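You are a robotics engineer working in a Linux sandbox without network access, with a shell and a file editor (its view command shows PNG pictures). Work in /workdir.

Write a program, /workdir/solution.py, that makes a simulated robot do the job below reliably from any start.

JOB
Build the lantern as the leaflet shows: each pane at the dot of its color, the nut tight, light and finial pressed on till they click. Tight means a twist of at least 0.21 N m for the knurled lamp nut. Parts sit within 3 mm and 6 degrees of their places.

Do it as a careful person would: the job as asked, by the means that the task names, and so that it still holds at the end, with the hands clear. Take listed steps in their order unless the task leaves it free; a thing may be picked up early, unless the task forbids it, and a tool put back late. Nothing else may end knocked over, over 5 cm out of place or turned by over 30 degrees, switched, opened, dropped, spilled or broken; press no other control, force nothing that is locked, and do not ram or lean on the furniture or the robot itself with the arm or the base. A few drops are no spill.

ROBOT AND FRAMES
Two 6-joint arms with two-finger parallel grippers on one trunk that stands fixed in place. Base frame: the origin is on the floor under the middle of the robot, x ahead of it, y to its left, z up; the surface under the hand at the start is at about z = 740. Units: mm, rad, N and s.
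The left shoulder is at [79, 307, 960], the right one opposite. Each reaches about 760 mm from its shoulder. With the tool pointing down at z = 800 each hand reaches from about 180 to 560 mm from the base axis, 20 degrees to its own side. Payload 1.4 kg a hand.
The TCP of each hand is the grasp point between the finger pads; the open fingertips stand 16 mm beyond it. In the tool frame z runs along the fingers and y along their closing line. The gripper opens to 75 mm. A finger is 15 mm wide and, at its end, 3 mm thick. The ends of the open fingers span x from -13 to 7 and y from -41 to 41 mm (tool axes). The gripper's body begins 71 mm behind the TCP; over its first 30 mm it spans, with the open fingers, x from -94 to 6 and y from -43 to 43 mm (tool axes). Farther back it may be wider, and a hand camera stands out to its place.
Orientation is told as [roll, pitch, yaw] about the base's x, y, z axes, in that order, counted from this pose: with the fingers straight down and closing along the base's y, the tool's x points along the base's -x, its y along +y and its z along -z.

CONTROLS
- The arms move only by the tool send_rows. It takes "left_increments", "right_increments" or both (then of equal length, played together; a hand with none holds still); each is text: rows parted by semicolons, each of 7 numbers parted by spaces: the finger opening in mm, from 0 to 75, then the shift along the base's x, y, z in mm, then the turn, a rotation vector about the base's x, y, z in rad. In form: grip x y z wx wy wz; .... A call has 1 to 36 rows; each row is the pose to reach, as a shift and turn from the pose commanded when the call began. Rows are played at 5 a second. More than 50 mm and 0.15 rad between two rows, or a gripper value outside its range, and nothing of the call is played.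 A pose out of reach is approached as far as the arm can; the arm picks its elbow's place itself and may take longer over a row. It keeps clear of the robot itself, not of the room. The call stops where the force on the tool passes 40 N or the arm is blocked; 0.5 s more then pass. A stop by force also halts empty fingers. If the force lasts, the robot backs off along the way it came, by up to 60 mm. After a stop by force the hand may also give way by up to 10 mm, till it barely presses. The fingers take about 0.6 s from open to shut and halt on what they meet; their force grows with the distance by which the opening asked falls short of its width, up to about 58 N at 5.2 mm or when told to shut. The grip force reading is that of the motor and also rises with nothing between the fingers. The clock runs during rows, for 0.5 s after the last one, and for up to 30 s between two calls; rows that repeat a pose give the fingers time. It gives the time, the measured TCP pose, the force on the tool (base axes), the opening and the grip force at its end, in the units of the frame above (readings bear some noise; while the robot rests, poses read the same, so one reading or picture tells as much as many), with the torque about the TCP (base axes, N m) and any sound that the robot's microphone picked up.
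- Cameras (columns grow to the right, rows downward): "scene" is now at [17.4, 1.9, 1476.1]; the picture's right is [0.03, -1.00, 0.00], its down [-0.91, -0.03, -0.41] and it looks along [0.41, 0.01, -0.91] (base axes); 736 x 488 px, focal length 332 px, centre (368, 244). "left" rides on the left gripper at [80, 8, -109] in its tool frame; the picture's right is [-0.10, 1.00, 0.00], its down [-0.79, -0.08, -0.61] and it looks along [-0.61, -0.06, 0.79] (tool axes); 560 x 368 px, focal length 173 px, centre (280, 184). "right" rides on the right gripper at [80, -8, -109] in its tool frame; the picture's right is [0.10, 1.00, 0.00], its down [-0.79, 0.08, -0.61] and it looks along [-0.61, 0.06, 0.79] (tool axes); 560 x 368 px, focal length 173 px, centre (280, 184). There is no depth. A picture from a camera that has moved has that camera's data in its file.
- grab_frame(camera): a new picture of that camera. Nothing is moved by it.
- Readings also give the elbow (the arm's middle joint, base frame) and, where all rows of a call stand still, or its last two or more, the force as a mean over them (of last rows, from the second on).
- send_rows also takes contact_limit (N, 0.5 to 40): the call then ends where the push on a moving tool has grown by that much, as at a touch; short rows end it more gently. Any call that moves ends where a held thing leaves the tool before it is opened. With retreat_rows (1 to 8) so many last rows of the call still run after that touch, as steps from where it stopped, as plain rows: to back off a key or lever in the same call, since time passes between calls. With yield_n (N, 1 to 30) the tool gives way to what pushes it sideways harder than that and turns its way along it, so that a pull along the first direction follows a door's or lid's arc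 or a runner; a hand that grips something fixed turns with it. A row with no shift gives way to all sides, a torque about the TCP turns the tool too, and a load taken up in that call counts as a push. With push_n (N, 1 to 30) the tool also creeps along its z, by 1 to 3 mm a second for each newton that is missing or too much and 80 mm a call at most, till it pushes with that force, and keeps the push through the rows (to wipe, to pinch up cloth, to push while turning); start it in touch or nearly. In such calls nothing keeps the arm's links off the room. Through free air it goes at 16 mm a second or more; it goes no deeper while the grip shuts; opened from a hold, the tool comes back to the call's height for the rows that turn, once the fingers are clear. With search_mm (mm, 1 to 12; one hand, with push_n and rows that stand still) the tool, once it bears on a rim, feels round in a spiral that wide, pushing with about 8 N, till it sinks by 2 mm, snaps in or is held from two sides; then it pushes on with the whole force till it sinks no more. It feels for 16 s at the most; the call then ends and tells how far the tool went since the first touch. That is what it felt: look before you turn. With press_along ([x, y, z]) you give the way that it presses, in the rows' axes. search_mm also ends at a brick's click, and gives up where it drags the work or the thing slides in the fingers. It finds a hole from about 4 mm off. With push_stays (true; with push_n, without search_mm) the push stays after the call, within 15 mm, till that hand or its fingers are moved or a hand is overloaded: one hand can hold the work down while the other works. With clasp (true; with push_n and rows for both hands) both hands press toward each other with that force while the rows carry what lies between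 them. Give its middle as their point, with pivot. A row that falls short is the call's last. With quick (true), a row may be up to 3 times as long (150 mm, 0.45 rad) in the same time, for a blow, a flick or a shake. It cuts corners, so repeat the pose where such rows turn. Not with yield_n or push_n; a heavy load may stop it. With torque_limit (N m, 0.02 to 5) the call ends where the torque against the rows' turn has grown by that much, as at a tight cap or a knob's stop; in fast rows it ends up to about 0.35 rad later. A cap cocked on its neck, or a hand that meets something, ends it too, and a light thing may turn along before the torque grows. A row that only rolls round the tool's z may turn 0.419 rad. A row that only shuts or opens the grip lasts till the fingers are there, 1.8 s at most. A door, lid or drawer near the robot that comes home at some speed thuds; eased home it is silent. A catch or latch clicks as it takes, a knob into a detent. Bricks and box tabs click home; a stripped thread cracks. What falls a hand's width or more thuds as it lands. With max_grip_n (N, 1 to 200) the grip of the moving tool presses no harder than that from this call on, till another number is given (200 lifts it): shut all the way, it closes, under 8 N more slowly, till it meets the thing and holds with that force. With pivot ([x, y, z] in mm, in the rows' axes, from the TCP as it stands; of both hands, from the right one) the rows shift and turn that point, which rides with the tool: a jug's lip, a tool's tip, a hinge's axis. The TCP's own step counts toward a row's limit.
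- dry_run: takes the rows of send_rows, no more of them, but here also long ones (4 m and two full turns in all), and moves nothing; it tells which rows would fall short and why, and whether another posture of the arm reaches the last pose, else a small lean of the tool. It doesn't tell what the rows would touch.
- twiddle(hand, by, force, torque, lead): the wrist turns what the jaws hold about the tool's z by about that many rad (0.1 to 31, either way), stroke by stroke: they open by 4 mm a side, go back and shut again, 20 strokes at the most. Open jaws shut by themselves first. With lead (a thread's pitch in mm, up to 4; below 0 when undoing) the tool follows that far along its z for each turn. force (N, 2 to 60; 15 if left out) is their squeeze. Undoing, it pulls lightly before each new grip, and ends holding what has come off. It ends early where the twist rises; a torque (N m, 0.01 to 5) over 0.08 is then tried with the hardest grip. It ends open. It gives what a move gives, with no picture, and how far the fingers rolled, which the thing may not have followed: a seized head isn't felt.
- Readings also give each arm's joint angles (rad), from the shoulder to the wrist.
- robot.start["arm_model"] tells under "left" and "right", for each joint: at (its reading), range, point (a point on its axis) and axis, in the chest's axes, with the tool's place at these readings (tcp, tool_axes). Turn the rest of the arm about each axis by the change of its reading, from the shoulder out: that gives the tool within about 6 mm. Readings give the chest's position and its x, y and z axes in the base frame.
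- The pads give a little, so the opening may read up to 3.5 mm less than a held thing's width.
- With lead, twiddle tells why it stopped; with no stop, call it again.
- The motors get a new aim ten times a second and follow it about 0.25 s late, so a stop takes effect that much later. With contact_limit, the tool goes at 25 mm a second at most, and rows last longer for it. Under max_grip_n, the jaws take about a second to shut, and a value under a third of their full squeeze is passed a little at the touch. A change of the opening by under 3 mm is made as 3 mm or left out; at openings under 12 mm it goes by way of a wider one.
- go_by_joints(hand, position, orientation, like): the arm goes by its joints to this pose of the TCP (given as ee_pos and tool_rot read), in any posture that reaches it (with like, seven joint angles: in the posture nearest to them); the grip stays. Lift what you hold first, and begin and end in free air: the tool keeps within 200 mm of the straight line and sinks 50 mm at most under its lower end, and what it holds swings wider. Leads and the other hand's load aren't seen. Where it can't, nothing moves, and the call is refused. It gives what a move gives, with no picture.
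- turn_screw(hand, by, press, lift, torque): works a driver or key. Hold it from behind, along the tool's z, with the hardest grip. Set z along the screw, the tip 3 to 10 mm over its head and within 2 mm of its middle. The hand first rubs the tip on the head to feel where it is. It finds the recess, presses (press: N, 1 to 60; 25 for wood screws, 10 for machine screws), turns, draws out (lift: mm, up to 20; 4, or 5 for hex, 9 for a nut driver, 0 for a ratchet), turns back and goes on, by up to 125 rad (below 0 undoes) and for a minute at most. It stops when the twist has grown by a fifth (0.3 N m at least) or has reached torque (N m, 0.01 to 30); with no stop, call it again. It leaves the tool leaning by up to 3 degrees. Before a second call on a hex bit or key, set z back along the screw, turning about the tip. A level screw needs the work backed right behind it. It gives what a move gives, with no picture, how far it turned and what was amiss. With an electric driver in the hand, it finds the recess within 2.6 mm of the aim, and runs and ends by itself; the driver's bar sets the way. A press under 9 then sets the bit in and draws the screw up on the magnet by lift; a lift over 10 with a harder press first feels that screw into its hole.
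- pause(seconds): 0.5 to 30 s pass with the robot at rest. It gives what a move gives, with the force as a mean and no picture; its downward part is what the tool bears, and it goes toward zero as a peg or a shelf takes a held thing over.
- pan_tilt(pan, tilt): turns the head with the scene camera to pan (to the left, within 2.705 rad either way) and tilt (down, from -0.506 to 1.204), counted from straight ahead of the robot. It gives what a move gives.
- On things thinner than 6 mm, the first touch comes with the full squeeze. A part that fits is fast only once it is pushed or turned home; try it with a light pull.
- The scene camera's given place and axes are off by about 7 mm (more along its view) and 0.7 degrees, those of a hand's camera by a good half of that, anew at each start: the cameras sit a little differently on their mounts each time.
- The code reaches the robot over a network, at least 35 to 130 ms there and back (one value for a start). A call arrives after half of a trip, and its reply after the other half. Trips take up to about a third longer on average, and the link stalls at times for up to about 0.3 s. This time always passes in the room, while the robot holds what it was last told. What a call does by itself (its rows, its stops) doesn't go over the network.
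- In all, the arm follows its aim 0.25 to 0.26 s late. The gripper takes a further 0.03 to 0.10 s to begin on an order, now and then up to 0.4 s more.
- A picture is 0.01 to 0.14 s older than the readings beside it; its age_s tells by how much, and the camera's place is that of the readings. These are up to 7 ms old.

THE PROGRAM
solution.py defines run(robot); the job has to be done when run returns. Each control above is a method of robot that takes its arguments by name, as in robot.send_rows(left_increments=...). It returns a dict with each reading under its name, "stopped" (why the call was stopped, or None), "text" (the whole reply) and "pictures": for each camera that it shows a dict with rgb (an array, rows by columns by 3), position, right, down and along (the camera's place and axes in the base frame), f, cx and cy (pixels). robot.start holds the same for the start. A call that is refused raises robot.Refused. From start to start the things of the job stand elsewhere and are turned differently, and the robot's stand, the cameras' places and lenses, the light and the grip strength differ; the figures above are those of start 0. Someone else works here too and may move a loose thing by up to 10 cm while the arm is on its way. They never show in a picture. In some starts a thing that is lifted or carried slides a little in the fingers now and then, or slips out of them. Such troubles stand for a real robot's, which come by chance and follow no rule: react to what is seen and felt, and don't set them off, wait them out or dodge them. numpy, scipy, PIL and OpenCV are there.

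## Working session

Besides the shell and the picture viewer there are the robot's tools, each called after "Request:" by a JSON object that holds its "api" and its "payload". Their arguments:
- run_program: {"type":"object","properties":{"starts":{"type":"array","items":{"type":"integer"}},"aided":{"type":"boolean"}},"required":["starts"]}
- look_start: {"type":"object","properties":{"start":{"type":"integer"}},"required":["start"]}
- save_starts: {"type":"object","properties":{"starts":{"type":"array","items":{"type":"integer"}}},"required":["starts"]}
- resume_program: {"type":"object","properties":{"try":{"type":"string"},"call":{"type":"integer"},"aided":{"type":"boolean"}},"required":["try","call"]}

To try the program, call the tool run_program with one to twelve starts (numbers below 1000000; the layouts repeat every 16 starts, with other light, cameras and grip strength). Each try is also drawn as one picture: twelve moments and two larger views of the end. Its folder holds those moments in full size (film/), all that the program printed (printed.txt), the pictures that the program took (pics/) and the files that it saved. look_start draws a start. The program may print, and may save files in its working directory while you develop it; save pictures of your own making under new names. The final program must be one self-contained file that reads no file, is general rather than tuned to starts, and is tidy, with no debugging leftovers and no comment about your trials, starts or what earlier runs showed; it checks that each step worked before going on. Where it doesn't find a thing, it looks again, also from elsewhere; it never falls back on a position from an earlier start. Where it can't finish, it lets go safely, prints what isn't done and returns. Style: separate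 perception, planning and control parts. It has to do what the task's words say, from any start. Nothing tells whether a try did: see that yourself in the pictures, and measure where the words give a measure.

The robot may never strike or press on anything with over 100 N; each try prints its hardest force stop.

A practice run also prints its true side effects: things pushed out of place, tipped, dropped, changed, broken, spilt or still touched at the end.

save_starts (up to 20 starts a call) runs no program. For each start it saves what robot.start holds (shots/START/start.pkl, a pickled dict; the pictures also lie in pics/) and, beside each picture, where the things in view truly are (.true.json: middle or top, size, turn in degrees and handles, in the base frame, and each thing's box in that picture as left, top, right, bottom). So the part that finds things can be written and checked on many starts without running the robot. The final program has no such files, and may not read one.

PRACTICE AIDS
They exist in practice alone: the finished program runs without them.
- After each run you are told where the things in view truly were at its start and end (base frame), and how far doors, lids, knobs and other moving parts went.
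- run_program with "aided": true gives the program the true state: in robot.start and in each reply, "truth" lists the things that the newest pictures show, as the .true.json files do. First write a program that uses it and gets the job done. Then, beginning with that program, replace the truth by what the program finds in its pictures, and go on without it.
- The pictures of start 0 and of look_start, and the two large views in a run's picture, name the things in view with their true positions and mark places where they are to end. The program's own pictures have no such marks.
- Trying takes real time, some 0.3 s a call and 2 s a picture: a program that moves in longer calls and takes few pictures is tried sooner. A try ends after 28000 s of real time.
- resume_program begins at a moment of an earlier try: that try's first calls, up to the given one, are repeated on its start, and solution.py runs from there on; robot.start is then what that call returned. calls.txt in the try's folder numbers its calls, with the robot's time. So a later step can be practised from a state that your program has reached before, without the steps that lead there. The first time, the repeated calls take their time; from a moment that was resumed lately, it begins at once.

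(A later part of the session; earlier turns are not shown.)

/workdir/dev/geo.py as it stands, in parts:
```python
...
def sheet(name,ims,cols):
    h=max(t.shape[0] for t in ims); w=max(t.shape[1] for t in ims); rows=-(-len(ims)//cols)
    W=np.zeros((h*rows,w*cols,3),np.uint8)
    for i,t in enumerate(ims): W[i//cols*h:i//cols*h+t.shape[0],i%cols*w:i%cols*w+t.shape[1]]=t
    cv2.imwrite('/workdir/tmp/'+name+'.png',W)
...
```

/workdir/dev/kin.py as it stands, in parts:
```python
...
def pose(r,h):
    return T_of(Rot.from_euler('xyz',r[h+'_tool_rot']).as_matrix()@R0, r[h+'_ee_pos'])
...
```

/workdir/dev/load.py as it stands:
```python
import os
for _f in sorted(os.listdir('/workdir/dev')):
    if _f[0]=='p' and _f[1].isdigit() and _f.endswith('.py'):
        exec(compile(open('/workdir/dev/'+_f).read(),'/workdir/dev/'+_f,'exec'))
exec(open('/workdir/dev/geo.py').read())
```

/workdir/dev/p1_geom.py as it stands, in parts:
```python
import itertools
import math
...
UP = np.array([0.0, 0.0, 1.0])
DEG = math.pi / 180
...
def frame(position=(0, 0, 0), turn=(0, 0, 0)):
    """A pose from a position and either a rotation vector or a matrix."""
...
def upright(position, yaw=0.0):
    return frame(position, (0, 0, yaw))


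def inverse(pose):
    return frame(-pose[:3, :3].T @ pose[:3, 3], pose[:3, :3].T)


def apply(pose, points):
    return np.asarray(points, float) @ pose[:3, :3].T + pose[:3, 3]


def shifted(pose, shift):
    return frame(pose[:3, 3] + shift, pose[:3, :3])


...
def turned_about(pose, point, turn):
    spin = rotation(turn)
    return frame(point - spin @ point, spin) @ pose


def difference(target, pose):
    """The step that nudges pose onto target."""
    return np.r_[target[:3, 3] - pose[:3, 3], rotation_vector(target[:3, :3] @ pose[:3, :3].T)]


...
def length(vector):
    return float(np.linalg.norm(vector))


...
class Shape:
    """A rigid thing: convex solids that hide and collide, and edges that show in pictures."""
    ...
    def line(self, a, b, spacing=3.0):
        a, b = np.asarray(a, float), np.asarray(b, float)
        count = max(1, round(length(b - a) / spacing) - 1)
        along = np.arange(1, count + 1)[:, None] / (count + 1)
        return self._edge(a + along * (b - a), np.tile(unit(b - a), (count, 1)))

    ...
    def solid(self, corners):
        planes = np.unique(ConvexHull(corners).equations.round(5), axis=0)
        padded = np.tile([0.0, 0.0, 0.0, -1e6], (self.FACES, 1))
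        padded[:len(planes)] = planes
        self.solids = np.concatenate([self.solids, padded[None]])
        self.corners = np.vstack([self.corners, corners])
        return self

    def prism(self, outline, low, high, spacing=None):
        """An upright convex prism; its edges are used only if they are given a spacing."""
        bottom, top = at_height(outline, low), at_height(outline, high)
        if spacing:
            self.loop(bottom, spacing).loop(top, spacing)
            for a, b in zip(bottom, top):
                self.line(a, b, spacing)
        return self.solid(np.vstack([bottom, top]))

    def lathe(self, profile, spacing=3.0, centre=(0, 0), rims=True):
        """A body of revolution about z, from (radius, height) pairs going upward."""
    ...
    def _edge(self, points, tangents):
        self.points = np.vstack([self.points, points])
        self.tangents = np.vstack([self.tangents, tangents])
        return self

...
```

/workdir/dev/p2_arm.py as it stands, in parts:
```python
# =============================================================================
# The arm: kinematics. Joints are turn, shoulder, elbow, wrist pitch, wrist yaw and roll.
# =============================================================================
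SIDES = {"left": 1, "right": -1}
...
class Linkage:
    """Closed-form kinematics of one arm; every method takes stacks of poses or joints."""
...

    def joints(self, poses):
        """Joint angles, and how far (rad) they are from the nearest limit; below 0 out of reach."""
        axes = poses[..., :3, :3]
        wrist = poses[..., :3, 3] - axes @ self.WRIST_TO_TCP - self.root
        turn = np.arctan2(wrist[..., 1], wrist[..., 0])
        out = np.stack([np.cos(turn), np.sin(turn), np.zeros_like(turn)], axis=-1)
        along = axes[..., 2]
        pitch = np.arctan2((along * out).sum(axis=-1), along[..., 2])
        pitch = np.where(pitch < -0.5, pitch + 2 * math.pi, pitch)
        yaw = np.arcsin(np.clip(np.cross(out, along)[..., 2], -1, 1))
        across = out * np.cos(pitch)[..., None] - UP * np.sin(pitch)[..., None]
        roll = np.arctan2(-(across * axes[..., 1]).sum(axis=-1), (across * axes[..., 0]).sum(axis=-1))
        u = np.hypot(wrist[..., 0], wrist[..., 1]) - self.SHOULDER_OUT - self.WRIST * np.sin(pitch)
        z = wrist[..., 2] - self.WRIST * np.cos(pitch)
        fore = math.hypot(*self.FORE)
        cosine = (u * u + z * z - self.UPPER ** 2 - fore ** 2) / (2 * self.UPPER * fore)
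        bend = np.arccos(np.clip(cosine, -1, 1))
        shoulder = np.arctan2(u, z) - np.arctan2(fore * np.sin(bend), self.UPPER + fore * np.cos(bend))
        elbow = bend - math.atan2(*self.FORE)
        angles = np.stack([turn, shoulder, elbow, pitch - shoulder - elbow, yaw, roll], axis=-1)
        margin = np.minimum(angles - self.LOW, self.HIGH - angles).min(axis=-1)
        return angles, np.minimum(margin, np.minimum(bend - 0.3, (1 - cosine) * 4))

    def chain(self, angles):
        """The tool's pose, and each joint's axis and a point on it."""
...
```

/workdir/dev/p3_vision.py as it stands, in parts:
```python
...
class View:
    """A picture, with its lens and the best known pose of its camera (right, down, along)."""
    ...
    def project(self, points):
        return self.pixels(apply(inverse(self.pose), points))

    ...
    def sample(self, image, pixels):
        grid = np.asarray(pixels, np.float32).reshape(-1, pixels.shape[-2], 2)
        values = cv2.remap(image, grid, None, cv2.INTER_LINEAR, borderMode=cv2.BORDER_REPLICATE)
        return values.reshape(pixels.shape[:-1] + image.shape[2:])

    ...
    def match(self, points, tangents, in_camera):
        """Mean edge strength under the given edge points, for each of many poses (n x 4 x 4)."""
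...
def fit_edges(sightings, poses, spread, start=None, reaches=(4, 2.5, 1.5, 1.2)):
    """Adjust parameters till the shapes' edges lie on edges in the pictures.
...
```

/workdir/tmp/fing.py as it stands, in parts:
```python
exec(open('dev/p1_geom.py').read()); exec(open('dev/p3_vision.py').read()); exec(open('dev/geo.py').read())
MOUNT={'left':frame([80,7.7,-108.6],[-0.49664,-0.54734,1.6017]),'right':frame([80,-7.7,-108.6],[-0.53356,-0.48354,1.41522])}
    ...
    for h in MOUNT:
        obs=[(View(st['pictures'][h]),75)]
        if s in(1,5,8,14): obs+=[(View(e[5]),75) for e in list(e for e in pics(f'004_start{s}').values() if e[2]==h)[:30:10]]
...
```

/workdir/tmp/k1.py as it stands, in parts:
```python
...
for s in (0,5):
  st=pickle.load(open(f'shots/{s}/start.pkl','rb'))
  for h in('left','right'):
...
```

```bash
cd /workdir; cat > tmp/k3.py <<'E'
exec(open('dev/load.py').read()); sys.path.insert(0,'dev'); import kin
L=Linkage(-1,[0,0,960]); log=pickle.load(open('runs/004_start3/log.pkl','rb'))
np.set_printoptions(precision=1,suppress=True,linewidth=200,formatter={'float':lambda v:'%5.1f'%v})
pq=pc=None; D=[]
for e in log:
    if e[0]=='move': C=e[3]; r=e[4]
    else: r=e[3]
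    T=kin.pose(r,'right'); j=np.array(r['right_joint angles'])[[0,1,3,4,5,6]]; j[4]=math.pi/2-j[4]; q=j; c=L.joints(C)[0]
    D.append(difference(T,L.chain(q)[0])*[1,1,1,1e3,1e3,1e3])
    if pq is not None and e[1]<50: print('%3d'%(e[1]),'dc',(c-pc)*1000,'dq',(q-pq)*1000,'off',(c-q)*1000,D[-1])
    pq,pc=q,c
print(np.mean(D,0).round(2).tolist(),np.std(D,0).round(2).tolist())
MOUNT={'left':frame([80,7.7,-108.6],[-0.49664,-0.54734,1.6017]),'right':frame([80,-7.7,-108.6],[-0.53356,-0.48354,1.41522])}
log=pickle.load(open('runs/004_start5/log.pkl','rb'))
P=[e for e in log if e[0]=='pic'][0][5]; print({k:v for k,v in P.items() if k!='rgb'})
E
python3 tmp/k3.py
```

```text
  2 dc [  0.0   0.0   0.0   0.0  -0.0  -0.0] dq [  2.0   1.0  -2.0  -9.0  -9.0  12.0] off [ -3.0  -8.5   4.8  -6.7  -4.8   7.0] [  0.3  -0.0   0.4  -0.4   0.5  -0.5]
  3 dc [  0.0   0.0   0.0   0.0   0.0   0.0] dq [  0.0   0.0  -2.0   0.0   0.0   0.0] off [ -3.0  -8.5   6.8  -6.7  -4.8   7.0] [ -0.1  -0.1  -0.2  -0.4   0.5  -0.5]
  4 dc [  0.0   0.0   0.0   0.0   0.0   0.0] dq [  0.0   0.0   0.0   0.0   0.0   0.0] off [ -3.0  -8.5   6.8  -6.7  -4.8   7.0] [ -0.1  -0.1  -0.1  -0.4   0.5  -0.5]
  5 dc [ -0.6   3.7  -4.2   0.5   0.2  -0.6] dq [ -2.0   0.0  -2.0   0.0   0.0   0.0] off [ -1.6  -4.8   4.6  -6.2  -4.6   6.4] [ -0.2   0.2  -0.1  -1.3   0.3   1.1]
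  6 dc [ -0.6   3.7  -4.2   0.5   0.2  -0.6] dq [  0.0   2.0  -3.0   0.0   0.0   0.0] off [ -2.2  -3.1   3.3  -5.7  -4.4   5.9] [  0.0   0.4  -0.1  -1.1  -0.6   1.1]
  7 dc [ -0.6   3.7  -4.3   0.6   0.2  -0.6] dq [  0.0   4.0  -5.0   0.0   0.0   0.0] off [ -2.8  -3.4   4.1  -5.1  -4.2   5.3] [ -0.1   0.0   0.0  -1.3   0.4  -0.9]
  8 dc [ -1.2   7.4  -8.6   1.1   0.4  -1.1] dq [  0.0   3.0  -4.0   0.0   0.0   0.0] off [ -4.0   1.0  -0.5  -4.0  -3.8   4.2] [  0.2  -0.2   0.3  -0.2  -0.4   0.5]
  9 dc [ -1.8  11.1 -13.0   1.8   0.6  -1.7] dq [ -5.0  12.0 -16.0  -2.0   0.0   0.0] off [ -0.7   0.1   2.6  -0.2  -3.2   2.5] [ -0.4   0.1  -0.2  -0.7   2.5   1.5]
 10 dc [ -2.3  14.9 -17.5   2.6   0.8  -2.2] dq [  0.0  16.0 -17.0   0.0   0.0   0.0] off [ -3.0  -1.0   2.0   2.5  -2.4   0.4] [  0.2  -0.4   0.5   0.1  -1.4  -0.5]
 11 dc [  1.1  -7.4   8.8  -1.3  -0.4   1.1] dq [  0.0  -2.0   3.0   0.0   0.0   0.0] off [ -1.9  -6.4   7.8   1.1  -2.8   1.4] [ -0.2  -0.5  -0.2  -0.7   2.5  -0.5]
 12 dc [  1.2  -7.4   8.7  -1.3  -0.4   1.1] dq [  0.0  -3.0   7.0   2.0   0.0   0.0] off [ -0.7 -10.9   9.6  -2.2  -3.2   2.5] [ -0.2  -0.2  -0.4  -0.4   0.6  -0.5]
 13 dc [  1.2  -7.4   8.7  -1.2  -0.4   1.1] dq [  0.0  -9.0  11.0   0.0   0.0   0.0] off [  0.5  -9.3   7.2  -3.4  -3.6   3.6] [  0.2   0.0  -0.1  -0.2  -0.4  -0.5]
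 14 dc [  1.2  -7.4   8.6  -1.2  -0.4   1.1] dq [  2.0  -5.0   7.0   0.0  -1.0   0.0] off [ -0.4 -11.7   8.8  -4.6  -3.0   4.7] [ -0.1   0.3   0.6   0.7  -0.2   0.8]
 15 dc [  1.2  -7.4   8.5  -1.1  -0.4   1.1] dq [  3.0  -9.0   9.0   2.0   0.0   0.0] off [ -2.2 -10.1   8.3  -7.7  -3.4   5.9] [  0.2   0.1   0.0   0.7  -0.2  -0.2]
 16 dc [  1.2  -7.4   8.5  -1.1  -0.4   1.1] dq [ -2.0  -9.0   8.0   0.0   0.0   0.0] off [  1.0  -8.5   8.8  -8.7  -3.8   7.0] [ -0.2   0.5  -0.5   0.5   0.7   1.8]
 17 dc [  1.8 -11.1  12.6  -1.5  -0.6   1.7] dq [  4.0  -8.0  11.0   0.0   0.0   2.0] off [ -1.1 -11.6  10.4 -10.2  -4.4   6.7] [  0.1  -0.1   0.1   0.3  -1.4  -0.3]
 18 dc [  1.9 -11.1  12.4  -1.3  -0.6   1.8] dq [  0.0 -13.0  14.0   0.0   0.0   0.0] off [  0.8  -9.7   8.8 -11.6  -5.1   8.5] [  0.0  -0.3  -0.4  -0.4   1.6  -0.3]
 19 dc [ -3.7  22.2 -25.0   2.8   1.3  -3.5] dq [ -2.0  14.0 -19.0  -2.0   0.0   0.0] off [ -1.0  -1.5   2.8  -6.7  -3.8   5.0] [ -0.3   0.1  -0.4  -0.3   1.6   1.7]
 20 dc [  3.0   0.8  -0.9   0.1  -1.0   2.8] dq [  4.0   0.0   0.0   0.0   0.0   0.0] off [ -2.0  -0.8   1.9  -6.6  -4.8   7.8] [ -0.1  -0.2  -0.1  -0.3   1.6  -2.3]
 21 dc [  2.9   0.8  -0.9   0.1  -1.0   2.8] dq [  3.0   2.0  -2.0   0.0   0.0   3.0] off [ -2.1  -2.0   3.0  -6.5  -5.8   7.5] [  0.1  -0.4   0.2  -0.9  -0.6  -0.5]
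 22 dc [  2.9   0.8  -0.9   0.1  -1.0   2.8] dq [  2.0   0.0   0.0   0.0  -2.0   4.0] off [ -1.1  -1.2   2.1  -6.4  -4.8   6.3] [  0.4   0.3   0.4  -0.4  -0.5   2.0]
 23 dc [  5.9   1.6  -1.8   0.3  -2.0   5.5] dq [  7.0   4.0  -5.0   0.0  -2.0   5.0] off [ -2.2  -3.6   5.3  -6.1  -4.8   6.8] [ -0.1  -0.0   0.4   0.0  -1.4  -1.7]
 24 dc [  8.8   2.5  -2.9   0.4  -3.0   8.3] dq [  9.0   0.0   0.0   0.0  -3.0   9.0] off [ -2.4  -1.1   2.4  -5.7  -4.8   6.1] [  0.2  -0.1   0.2  -0.2  -1.5  -1.2]
 25 dc [ 11.7   3.5  -4.0   0.6  -4.0  11.0] dq [ 12.0   3.0  -4.0   0.0  -4.0  10.0] off [ -2.8  -0.5   2.4  -5.1  -4.8   7.1] [  0.0   0.1   0.1   0.8  -0.2  -0.1]
 26 dc [ -5.8  -1.8   2.0  -0.3   2.0  -5.5] dq [ -5.0   0.0   0.0   0.0   0.0   0.0] off [ -3.6  -2.3   4.4  -5.4  -2.8   1.6] [  0.0   0.2   0.3  -0.1  -0.4  -0.4]
 27 dc [ -5.8  -1.7   2.0  -0.3   2.0  -5.5] dq [ -4.0   0.0   0.0   0.0   0.0   0.0] off [ -5.4  -4.1   6.4  -5.7  -0.8  -3.9] [  0.2   0.2   0.4  -0.1  -0.4  -0.4]
 28 dc [ -5.9  -1.7   1.9  -0.3   2.0  -5.5] dq [ -7.0   0.0   0.0   0.0   0.0  -2.0] off [ -4.3  -5.7   8.3  -6.0   1.2  -7.4] [ -0.2  -0.2   0.4   0.8  -1.2  -0.3]
 29 dc [ -5.9  -1.6   1.9  -0.3   2.0  -5.5] dq [ -7.0  -2.0   0.0   0.0   0.0  -3.0] off [ -3.2  -5.4  10.2  -6.3   3.2  -9.9] [ -0.1   0.4  -0.4  -0.9   2.5   1.2]
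 30 dc [ -5.9  -1.6   1.8  -0.2   2.0  -5.5] dq [ -5.0   0.0   2.0   0.0   0.0  -5.0] off [ -4.1  -7.0  10.0  -6.5   5.2 -10.5] [ -0.2   0.3  -0.3   1.0   1.9   1.5]
 31 dc [ -5.9  -1.5   1.8  -0.2   2.0  -5.5] dq [ -7.0  -1.0   3.0   0.0   2.0  -7.0] off [ -3.0  -7.5   8.8  -6.7   5.2  -9.0] [ -0.1  -0.1   0.2   0.1  -0.4   0.6]
 32 dc [ -8.9  -2.2   2.5  -0.3   3.0  -8.3] dq [ -9.0   0.0   4.0   0.0   0.0  -9.0] off [ -2.8  -9.8   7.3  -7.0   8.2  -8.3] [ -0.1   0.4   0.5   0.3  -0.4   0.1]
 33 dc [ -8.9  -2.1   2.4  -0.2   3.0  -8.4] dq [ -9.0   0.0   0.0   0.0   0.0  -7.0] off [ -2.7 -11.9   9.8  -7.3  11.3  -9.7] [ -0.2   0.6   0.4   0.7  -0.3   1.8]
 34 dc [ 17.8   4.4  -5.0   0.5  -6.1  16.7] dq [ 16.0  -2.0   0.0   0.0   0.0   0.0] off [ -1.0  -5.5   4.8  -6.7   5.2   7.0] [ -0.2   0.2   0.1  -0.2  -0.5  -0.5]
 35 dc [  0.0  -0.3  -3.6   3.9   0.0   0.0] dq [  2.0   0.0   0.0   0.0   0.0   0.0] off [ -3.0  -5.8   1.2  -2.8   5.2   7.0] [  0.0  -0.4   0.1  -0.2  -0.5  -2.5]
 36 dc [  0.0  -0.3  -3.6   3.9   0.0   0.0] dq [  0.0   0.0  -4.0   0.0   0.0   2.0] off [ -3.0  -6.1   1.5   1.1   5.2   5.0] [  0.0  -0.3   0.1   0.6   1.7   0.0]
 37 dc [  0.0  -0.3  -3.7   3.9   0.0   0.0] dq [  0.0   0.0  -3.0   0.0   0.0   0.0] off [ -3.0  -6.4   0.9   5.1   5.2   5.0] [ -0.3  -0.0   0.1  -0.1   0.6  -0.3]
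 38 dc [  0.0  -0.5  -7.4   7.9   0.0   0.0] dq [ -2.0   0.0  -7.0   9.0   0.0   0.0] off [ -1.0  -6.9   0.5   3.9   5.2   5.0] [  0.2   0.1  -0.1   0.3  -1.4   1.7]
 39 dc [  0.0  -0.6 -11.2  11.8   0.0   0.0] dq [  2.0   0.0 -14.0  10.0   0.0   0.0] off [ -3.0  -7.5   3.3   5.8   5.2   5.0] [ -0.1  -0.0   0.2  -0.1   0.6  -0.3]
 40 dc [  0.0  -0.7 -15.1  15.8   0.0   0.0] dq [  0.0   0.0 -14.0  16.0   0.0   0.0] off [ -3.0  -8.2   2.2   5.6   5.2   5.0] [  0.1  -0.2  -0.2  -0.3   1.5  -0.3]
 41 dc [  0.0   0.3   7.6  -7.9   0.0   0.0] dq [ -2.0   0.0   2.0   3.0   0.0   0.0] off [ -1.0  -7.9   7.8  -5.3   5.2   5.0] [  0.1  -0.0   0.3   0.1  -0.4  -0.3]
 42 dc [  0.0   0.4   7.5  -7.9   0.0   0.0] dq [  2.0   0.0   5.0  -2.0   0.0   0.0] off [ -3.0  -7.5  10.3 -11.2   5.2   5.0] [ -0.3  -0.4  -0.1  -0.3   1.5  -0.3]
 43 dc [  0.0   0.4   7.5  -7.9   0.0   0.0] dq [ -2.0   0.0  10.0  -7.0   0.0   0.0] off [ -1.0  -7.1   7.8 -12.1   5.2   5.0] [ -0.5   0.4  -0.2  -0.2   0.5   1.7]
 44 dc [  0.0   0.5   7.4  -7.9   0.0   0.0] dq [  2.0   0.0   7.0  -6.0   0.0   0.0] off [ -3.0  -6.7   8.2 -14.0   5.2   5.0] [ -0.4  -0.2   0.1   0.0  -0.4  -0.3]
 45 dc [  0.0   0.5   7.3  -7.9   0.0   0.0] dq [  0.0   0.0   4.0  -6.0   0.0   0.0] off [ -3.0  -6.1  11.5 -15.9   5.2   5.0] [ -0.3  -0.1   0.3   0.1  -0.4  -0.3]
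 46 dc [  0.0   0.6   7.3  -7.9   0.0   0.0] dq [  0.0   0.0  10.0  -8.0   0.0   0.0] off [ -3.0  -5.5   8.8 -15.7   5.2   5.0] [  0.3  -0.2   0.4   0.5  -2.4  -0.3]
 47 dc [  0.0   1.0  10.8 -11.8   0.0   0.0] dq [ -2.0   0.0  13.0 -13.0   0.0   0.0] off [ -1.0  -4.5   6.6 -14.5   5.2   5.0] [  0.4  -0.0   0.6   0.5  -2.4  -0.3]
 48 dc [  0.0   1.1  10.7 -11.8   0.0   0.0] dq [  0.0   0.0   8.0 -12.0   0.0   0.0] off [ -1.0  -3.4   9.3 -14.3   5.2   5.0] [ -0.4  -0.2  -0.3  -0.1   0.5  -0.3]
 49 dc [  0.0  -2.1 -21.5  23.6   0.0   0.0] dq [  0.0   0.0 -14.0   4.0   0.0   0.0] off [ -1.0  -5.5   1.8   5.3   5.2   5.0] [ -0.1   0.3   0.3   0.1  -0.4   1.7]
[-0.01, -0.01, 0.1, -0.08, -0.05, -0.09] [0.21, 0.25, 0.28, 0.66, 1.16, 1.09]
{'position': array([273.9,  62.5, 1001.8]), 'right': array([ -0.5,   0.8,   0.1]), 'down': array([  0.6,   0.3,   0.8]), 'along': array([  0.6,   0.5,  -0.6]), 'f': 173.2, 'cx': 280.0, 'cy': 184.0, 'age_s': 0.045}
```

```bash
cd /workdir; cat > tmp/ov.py <<'E'
exec(open('dev/load.py').read())
ims=[]
for s in range(16):
    v=View(pickle.load(open(f'shots/{s}/start.pkl','rb'))['pictures']['scene'])
    X,Y=np.meshgrid(np.arange(900,100,-2.5),np.arange(650,-600,-2.5),indexing='ij')
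    im=v.sample(v.rgb,v.project(np.stack([X,Y,X*0+740],-1)))[:,:,::-1].astype(np.uint8).copy()
    for x in range(200,900,100): cv2.line(im,(0,int((900-x)/2.5)),(8,int((900-x)/2.5)),(0,255,255))
    cv2.putText(im,str(s),(3,14),0,0.6,(0,255,255),2); ims.append(im)
sheet('a',ims,4)
E
python3 tmp/ov.py
```

```text
(no output)
```

View /workdir/tmp/a.png

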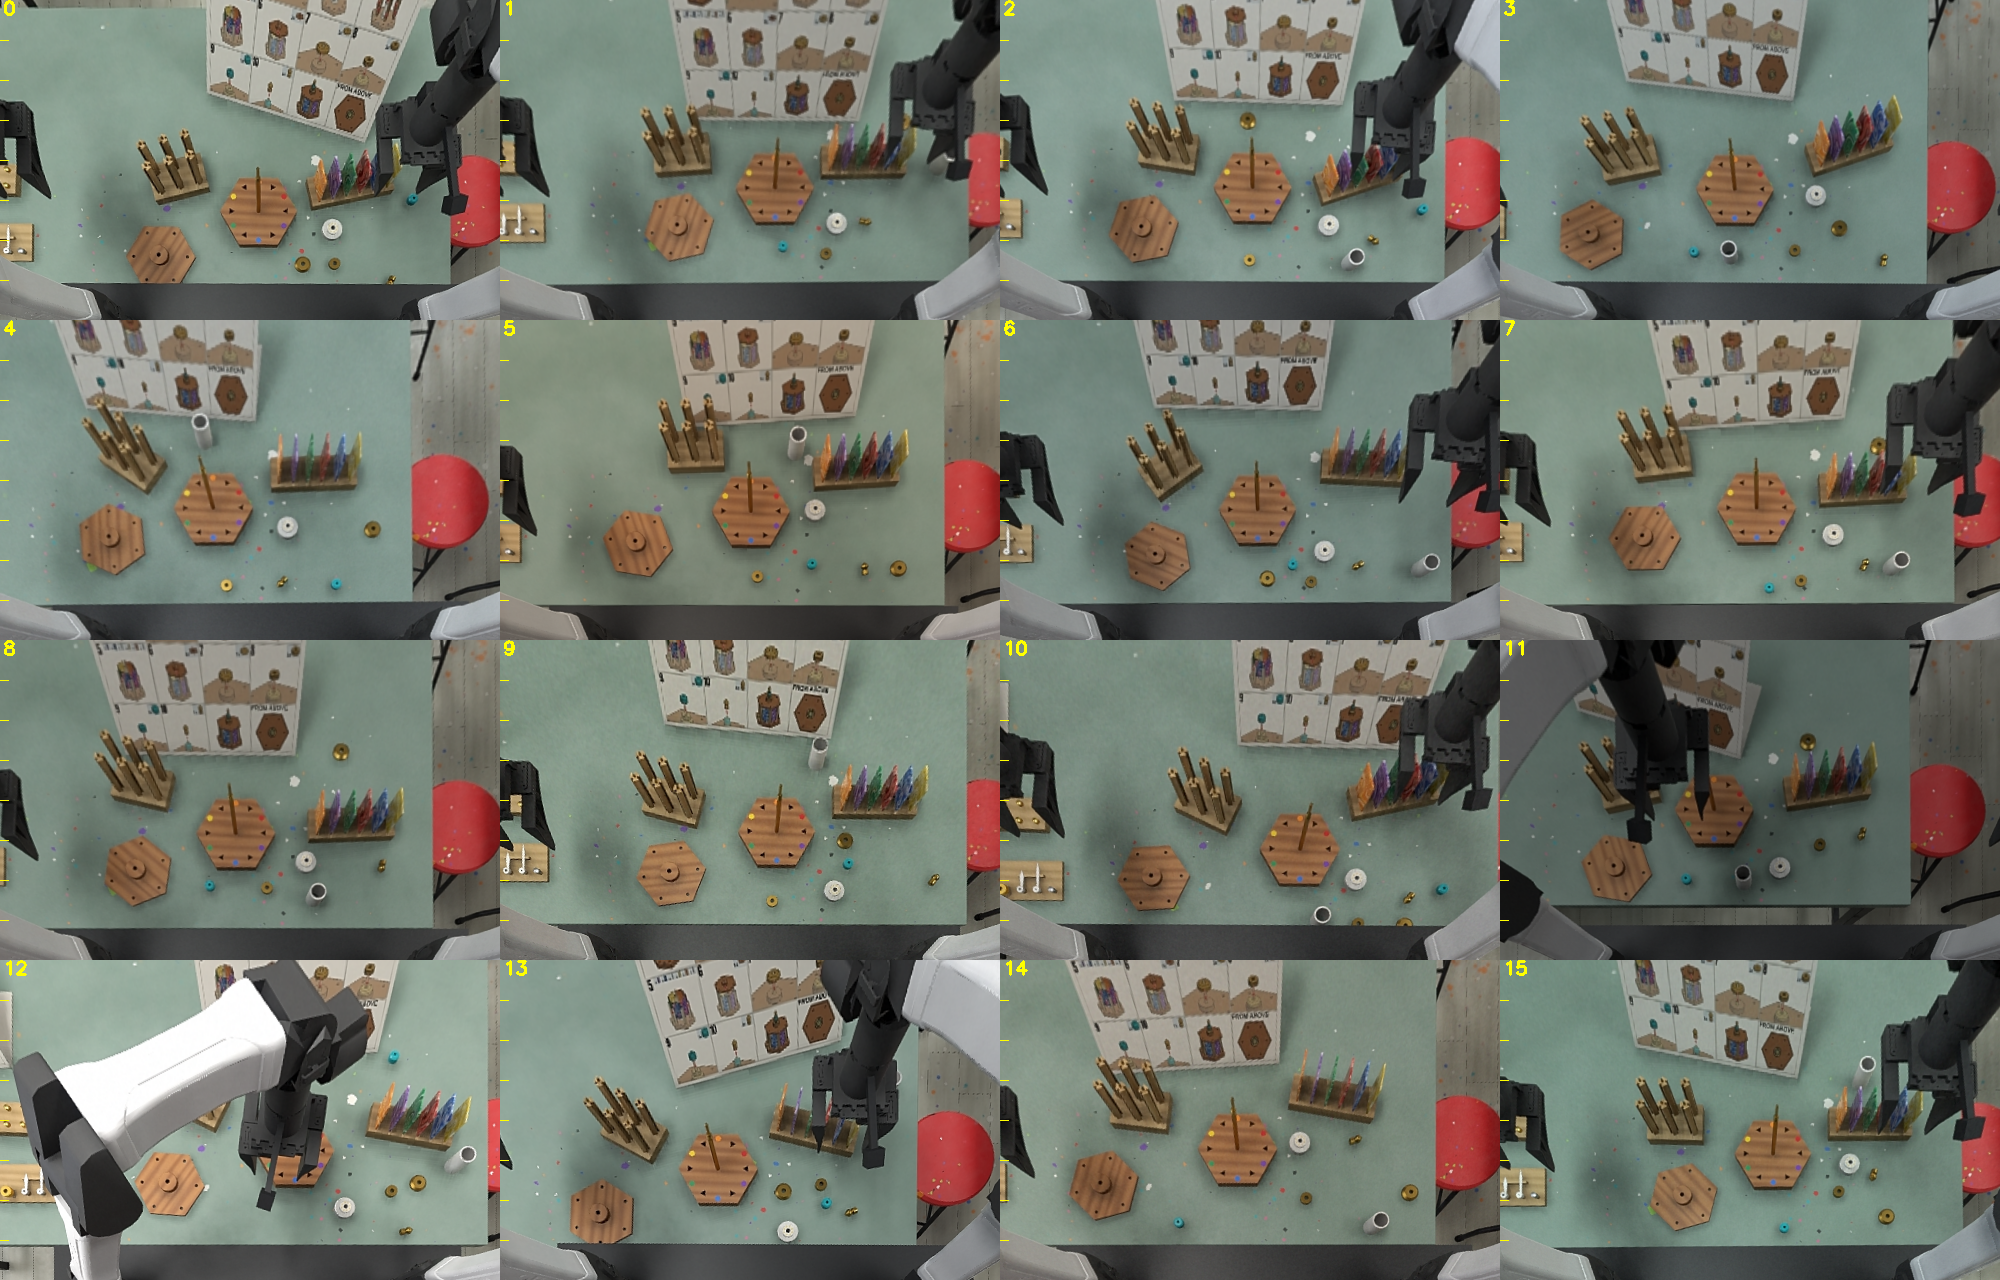

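```bash
cd /workdir; python3 - <<'E'
s=open('dev/p2_arm.py').read()
s=s.replace('''    def joints(self, poses):
        """Joint angles, and how far (rad) they are from the nearest limit; below 0 out of reach."""''','''    def joints(self, poses, offsets=0.0):
        """Joint angles, and how far (rad) they are from the nearest limit; below 0 out of reach."""''')
s=s.replace("yaw, roll], axis=-1)\n","yaw, roll], axis=-1) - offsets\n")
s=s.replace("# The arm: kinematics. Joints are turn, shoulder, elbow, wrist pitch, wrist yaw and roll.","# Model of the robot. Its joints are turn, shoulder, elbow, wrist pitch, wrist yaw and roll.")
s+='''

class Calibration:
    """Where hand and camera truly are, given the readings; learnt from sightings of the base.

    Its values are six joint offsets, six joints' give under the arm's weight (rad per N m),
    the error of the camera's mount and the error of the arm's root.
    """

    MOUNTS = {1: frame((80, 7.7, -108.6), (-0.49664, -0.54734, 1.6017)),
              -1: frame((80, -7.7, -108.6), (-0.53356, -0.48354, 1.41522))}
    GIVE = np.array([0.0, 0.03, 0.06, 0.35, 0.7, 0.3]) * DEG
    SPREAD = np.r_[np.array([0.6, 0.6, 0.6, 2.5, 2.5, 2.5, 0.01, 0.03, 0.04, 0.15, 0.2, 0.2]) * DEG,
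                   2.2, 2.2, 4.0, 0.004, 0.004, 0.004, 15, 15, 10, 0.01, 0.012, 0.015]
    NOISE = np.array([0.5, 0.5, 0.5, 0.002, 0.002, 0.002])

    def __init__(self, side, chest):
        self.side, self.linkage = side, Linkage(side, chest)
        self.values = np.zeros(len(self.SPREAD))
        self.whitening = np.diag(1 / self.SPREAD)
        self.expected = self.values.copy()
        self.sightings = []

    def mount(self, values=None):
        values = self.values if values is None else values
        return self.MOUNTS[self.side] @ frame(values[12:15], values[15:18])

    def _root(self, values):
        return shifted(turned_about(np.eye(4), self.linkage.root, values[21:24]), values[18:21])

    def _weight_torques(self, angles):
        tool, axes, points = self.linkage.chain(angles)
        gripper = tool[..., :3, 3] + tool[..., :3, :3] @ (-40.0, 0.0, -95.0)
        centres = np.concatenate([(points[..., :5, :] + points[..., 1:, :]) / 2, gripper[..., None, :]], axis=-2)
        weights = np.triu(np.tile([0.0, 1.4, 1.0, 0.45, 0.4, 0.7], (6, 1))) * 9.81e-3
        levers = weights @ centres - weights.sum(axis=1)[:, None] * points
        return (axes * np.cross(UP, levers)).sum(axis=-1)

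    def chain(self, angles, values=None):
        """The true pose of the tool and places of the joints at these joint readings."""
        values = self.values if values is None else values
        bent = angles + values[:6] + (self.GIVE + values[6:12]) * self._weight_torques(angles)
        tool, _, points = self.linkage.chain(bent)
        root = self._root(values)
        return root @ tool, apply(root, points)

    def tool(self, angles):
        return self.chain(angles)[0]

    def joints(self, poses):
        """The joint readings that bring the tool to these true poses, and their margins."""
        angles, margin = self.linkage.joints(inverse(self._root(self.values)) @ poses, self.values[:6])
        return angles - (self.GIVE + self.values[6:12]) * self._weight_torques(angles), margin

    def set_mount(self, values, covariance):
        floor = np.diag([0.3, 0.3, 0.5, 0.002, 0.002, 0.002]) ** 2
        self.values[12:18] = self.expected[12:18] = values
        self.whitening[12:18, 12:18] = np.linalg.cholesky(np.linalg.inv(covariance + floor)).T

    def learn(self, angles, seen, true):
        """Take in that a thing at the pose true was seen at the pose seen in the camera."""
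        self.sightings.append((angles, inverse(seen), true))
        angles, back, true = (np.array(column) for column in zip(*self.sightings))

        def misses(values):
            error = np.linalg.inv(true) @ self.chain(angles, values)[0] @ self.mount(values) @ np.linalg.inv(back)
            return np.c_[error[:, :3, 3], Rotation.from_matrix(error[:, :3, :3]).as_rotvec()] / self.NOISE

        for _ in range(2):
            miss = misses(self.values)
            weights = 1 / np.sqrt(1 + (miss ** 2).sum(axis=1, keepdims=True) / 30)
            slopes = np.column_stack([((misses(self.values + step) - miss) * weights).ravel() / step.max()
                                      for step in np.diag(self.SPREAD * 1e-3)])
            wanted = np.r_[-(miss * weights).ravel(), self.whitening @ (self.expected - self.values)]
            self.values += np.linalg.lstsq(np.vstack([slopes, self.whitening]) * self.SPREAD, wanted,
                                           rcond=None)[0] * self.SPREAD


class Hand:
    """The gripper's form in the tool's axes."""

    OPEN = 75.0
    LEVELS = np.array([16, 8, 0, -10, -25, -40, -53])
    THICKNESS = {-1: np.array([2.4, 3.9, 5.3, 7.0, 13.1, 19.4, 24.8]),
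                 1: np.array([2.2, 3.9, 5.5, 7.6, 14.4, 21.4, 25.6])}
    NEAR_EDGE = {-1: 6.0 + (16 - LEVELS) * 0.0014, 1: 6.0 - (16 - LEVELS) * 0.027}
    FAR_EDGE = np.array([-6.6, -13.0, -19.8, -27.7, -39.9, -52.0, -63.0])

    @classmethod
    @functools.lru_cache(maxsize=64)
    def shape(cls, side, gap):
        """Solids that hide things, and the fingers' outline as the hand's own camera sees it."""
        shape = Shape()
        for finger in (-1, 1):
            way = finger * side
            back = np.c_[cls.NEAR_EDGE[finger], way * (gap / 2 + cls.THICKNESS[finger]), cls.LEVELS]
            face = np.c_[cls.NEAR_EDGE[finger], np.full(7, way * gap / 2), cls.LEVELS]
            far = np.c_[cls.FAR_EDGE, way * (gap / 2 + np.maximum(0, -cls.LEVELS) * 0.04), cls.LEVELS]
            for levels in ([0, 3], [3, 6]):
                shape.solid(np.vstack([back[levels], face[levels], far[levels]]))
            for k in range(6):
                shape.line(back[k], back[k + 1], 2.0)
            for k in range(4):
                shape.line(far[k], far[k + 1], 2.0)
            shape.line(face[0], back[0], 0.6)
        reach = max(43.0, gap / 2 + 27)
        shape.box((-76, -reach, -72), (9, reach, -53)).box((-94, -45, -101), (7, 45, -71))
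        return shape.lathe([(33, -200), (33, -101)], centre=(-44, 0), rims=False)

    @classmethod
    @functools.lru_cache(maxsize=64)
    def balls(cls, gap):
        """Balls (x, y, z, radius) that fill the hand."""
        balls = []
        for z, count in ((14.5, 3), (8, 3), (0, 4), (-9, 4), (-19, 4), (-31, 4), (-45, 3), (-60, 3)):
            radius = np.interp(-z, -cls.LEVELS, cls.THICKNESS[1]) / 2 + 0.5
            for x in np.linspace(7 - radius, np.interp(-z, -cls.LEVELS, cls.FAR_EDGE) + radius, count):
                balls += [(x, way * (gap / 2 + radius - 0.5), z, radius) for way in (-1, 1)]
        balls += [(x, y, -64, 12) for x in (-62, -34, -5) for y in (-32, -11, 11, 32)]
        balls += [(x, y, -85, 17) for x in (-80, -56, -32, -8) for y in (-30, -10, 10, 30)]
        balls += [(-44, 0, z, 35) for z in (-115, -140)]
        balls += [(x, 0, -122, 12) for x in (5, 25, 45, 65)] + [(85, y, -116, 16) for y in (-7, 7)]
        return np.array(balls, float)
'''
open('dev/p2_arm.py','w').write(s)
s=open('dev/p1_geom.py').read()
s=s.replace("import itertools","import functools\nimport itertools")
s=s.replace('''    def prism(self''','''    def box(self, low, high):
        return self.solid(np.array(list(itertools.product(*zip(low, high))), float))

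    def prism(self''')
open('dev/p1_geom.py','w').write(s)
E
cat > tmp/c4.py <<'E'
exec(open('dev/load.py').read()); sys.path.insert(0,'dev'); import kin
D=pickle.load(open('tmp/cal2.pkl','rb'))
def fit_mount(view,cal,gap):
    shape=Shape(); full=Hand.shape(cal.side,gap); shape._edge(full.points,full.tangents)
    grid=np.array(list(itertools.product(np.arange(-8,8.1,.7),np.arange(-8,8.1,.7),np.arange(-10,10.1,2))))
    M=cal.MOUNTS[cal.side]; P=np.tile(inverse(M),(len(grid),1,1)); P[:,:3,3]-=grid
    g=grid[view.match(shape.points,shape.tangents,P).argmax()]
    return fit_edges([(view,shape,[])],lambda x:[inverse(M@frame(x[:3],x[3:]))],cal.SPREAD[12:18],np.r_[g,0,0,0],(2,1.5,1.2,1.2))
BY={5:10,1:-40,14:60,8:55}
for s in (5,14,8,1):
    st=pickle.load(open(f'shots/{s}/start.pkl','rb'))
    for h in SIDES:
        cal=Calibration(SIDES[h],[0,0,960]); f=fit_mount(View(st['pictures'][h]),cal,75); cal.set_mount(f.values,f.covariance)
        E=[e for e in D[s] if e[1]==h]; B=upright([415,BY[s],762]); errs=[]; t=time.time()
        for k,e in enumerate(E):
            q=cal.linkage.joints(e[3]@inverse(cal.MOUNTS[cal.side]))[0]; Tm=e[4].copy(); Tm[:3,3]*=95/92
            d=difference(cal.tool(q)@cal.mount()@Tm,B); errs.append([length(d[:3]),length(d[3:])/DEG]); cal.learn(q,Tm,B)
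        errs=np.array(errs); print(s,h,'%.2f'%f.support[0],f.values[:3].round(1),f.spread[:3].round(2),'->',cal.values[12:15].round(1),'%.1fs'%(time.time()-t),errs[:14,0].round(1),errs[14:].mean(0).round(2)); print('      ',(cal.values[:12]/DEG).round(2),cal.values[18:21].round(1),(cal.values[21:]/DEG).round(2))
E
python3 tmp/c4.py
```

```text
5 left 0.95 [-0.4  3.5 -3. ] [0.55 0.37 0.39] -> [-0.5  4.1 -4. ] 1.8s [10.6  1.5  1.6  0.7  1.1  1.5  2.2  1.3  1.1  0.6  2.   1.7  1.1  1.4] [1.39 0.22]
       [-0.08  0.16  0.27 -0.79  0.91  2.77  0.    0.01  0.01  0.06  0.56 -0.  ] [-0.2 -3.3  0.1] [ 0.01 -0.73 -0.17]
5 right 0.92 [-1.7  1.6 -2.8] [0.55 0.37 0.37] -> [-1.7  1.4 -3.4] 1.8s [5.  4.1 3.3 0.9 2.1 2.  1.  1.2 0.8 2.6 0.8 1.5 1.  1.5] [1.28 0.19]
       [ 0.08 -0.14  0.43 -0.39 -0.93  3.43  0.    0.    0.    0.05  0.13 -0.  ] [ 1.2 -0.3 -0.5] [-0.09 -0.66  0.17]
14 left 0.93 [-0.3 -3.5  2.8] [0.52 0.34 0.38] -> [-0.8 -3.5  2.1] 1.8s [8.6 2.2 1.6 0.5 0.1 2.  0.2 0.6 2.1 1.2 2.2 1.2 1.5 2.1] [1.03 0.18]
       [-0.07  0.08 -0.45 -0.25  1.53 -0.63 -0.    0.   -0.02  0.01  0.09  0.01] [-3.7 -2.2 -3.4] [-0.06 -0.71 -0.15]
14 right 0.78 [ 0.1 -0.7  0.3] [0.55 0.38 0.39] -> [ 0.6 -0.7 -1.5] 1.3s [20.3  3.6  0.9  0.7  0.7  0.6  1.9  1.3  0.9  1.3  2.   1.2  2.3  0.7] [1.33 0.23]
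       [ 0.13  0.46  0.44  2.25  0.3   0.83  0.   -0.02 -0.   -0.07  0.32  0.  ] [12.4 -4.7 -2. ] [-0.17 -1.05  0.27]
8 left 0.89 [0.6 4.4 1. ] [0.54 0.35 0.38] -> [ 0.6  4.4 -0.2] 1.6s [12.9  2.6  2.   1.9  1.2  3.3  1.1  1.5  2.3  1.2  1.3  0.6  0.2  1.7] [1.13 0.21]
       [-0.02  0.08  0.55  2.81 -0.6   0.63 -0.   -0.01  0.02  0.07  0.24  0.01] [16.1 -4.  -2.2] [ 0.34 -0.75 -0.04]
8 right 0.92 [ 5.2  1.7 -6.9] [0.56 0.38 0.37] -> [ 5.5  1.7 -7.5] 1.7s [10.3  1.8  1.6  1.5  0.6  0.8  2.5  1.7  1.3  2.   1.9  2.2  1.4  1.4] [1.19 0.18]
       [ 0.21  0.34 -0.01  1.25 -1.72 -2.82 -0.   -0.01 -0.03  0.09  0.22 -0.  ] [ 5.8 -3.7 -0.5] [-0.09 -0.5   0.43]
1 left 0.89 [-1.2  0.5  4.7] [0.54 0.35 0.34] -> [-1.8  0.4  3.6] 1.7s [9.7 4.  1.5 3.  0.2 2.6 2.9 1.7 1.2 0.9 0.7 2.4 0.6 1.7] [1.25 0.19]
       [-0.13  0.17  0.32 -1.15  1.34  0.34  0.    0.   -0.03  0.06  0.14  0.01] [-3.4 -2.9 -0.5] [ 0.18 -1.24 -0.26]
1 right 0.94 [-1.  -0.5  7.5] [0.52 0.33 0.37] -> [-0.7 -0.5  6.9] 1.2s [19.   2.8 16.8  1.8  2.2  1.2  1.   2.   1.   3.2  1.   3.   1.7  1.5] [1.08 0.19]
       [-0.05  0.48  0.25 -3.7   0.19  1.15 -0.   -0.01 -0.02 -0.05  0.18  0.01] [-14.2  -1.3   0.6] [-0.01 -1.24 -0.1 ]
```

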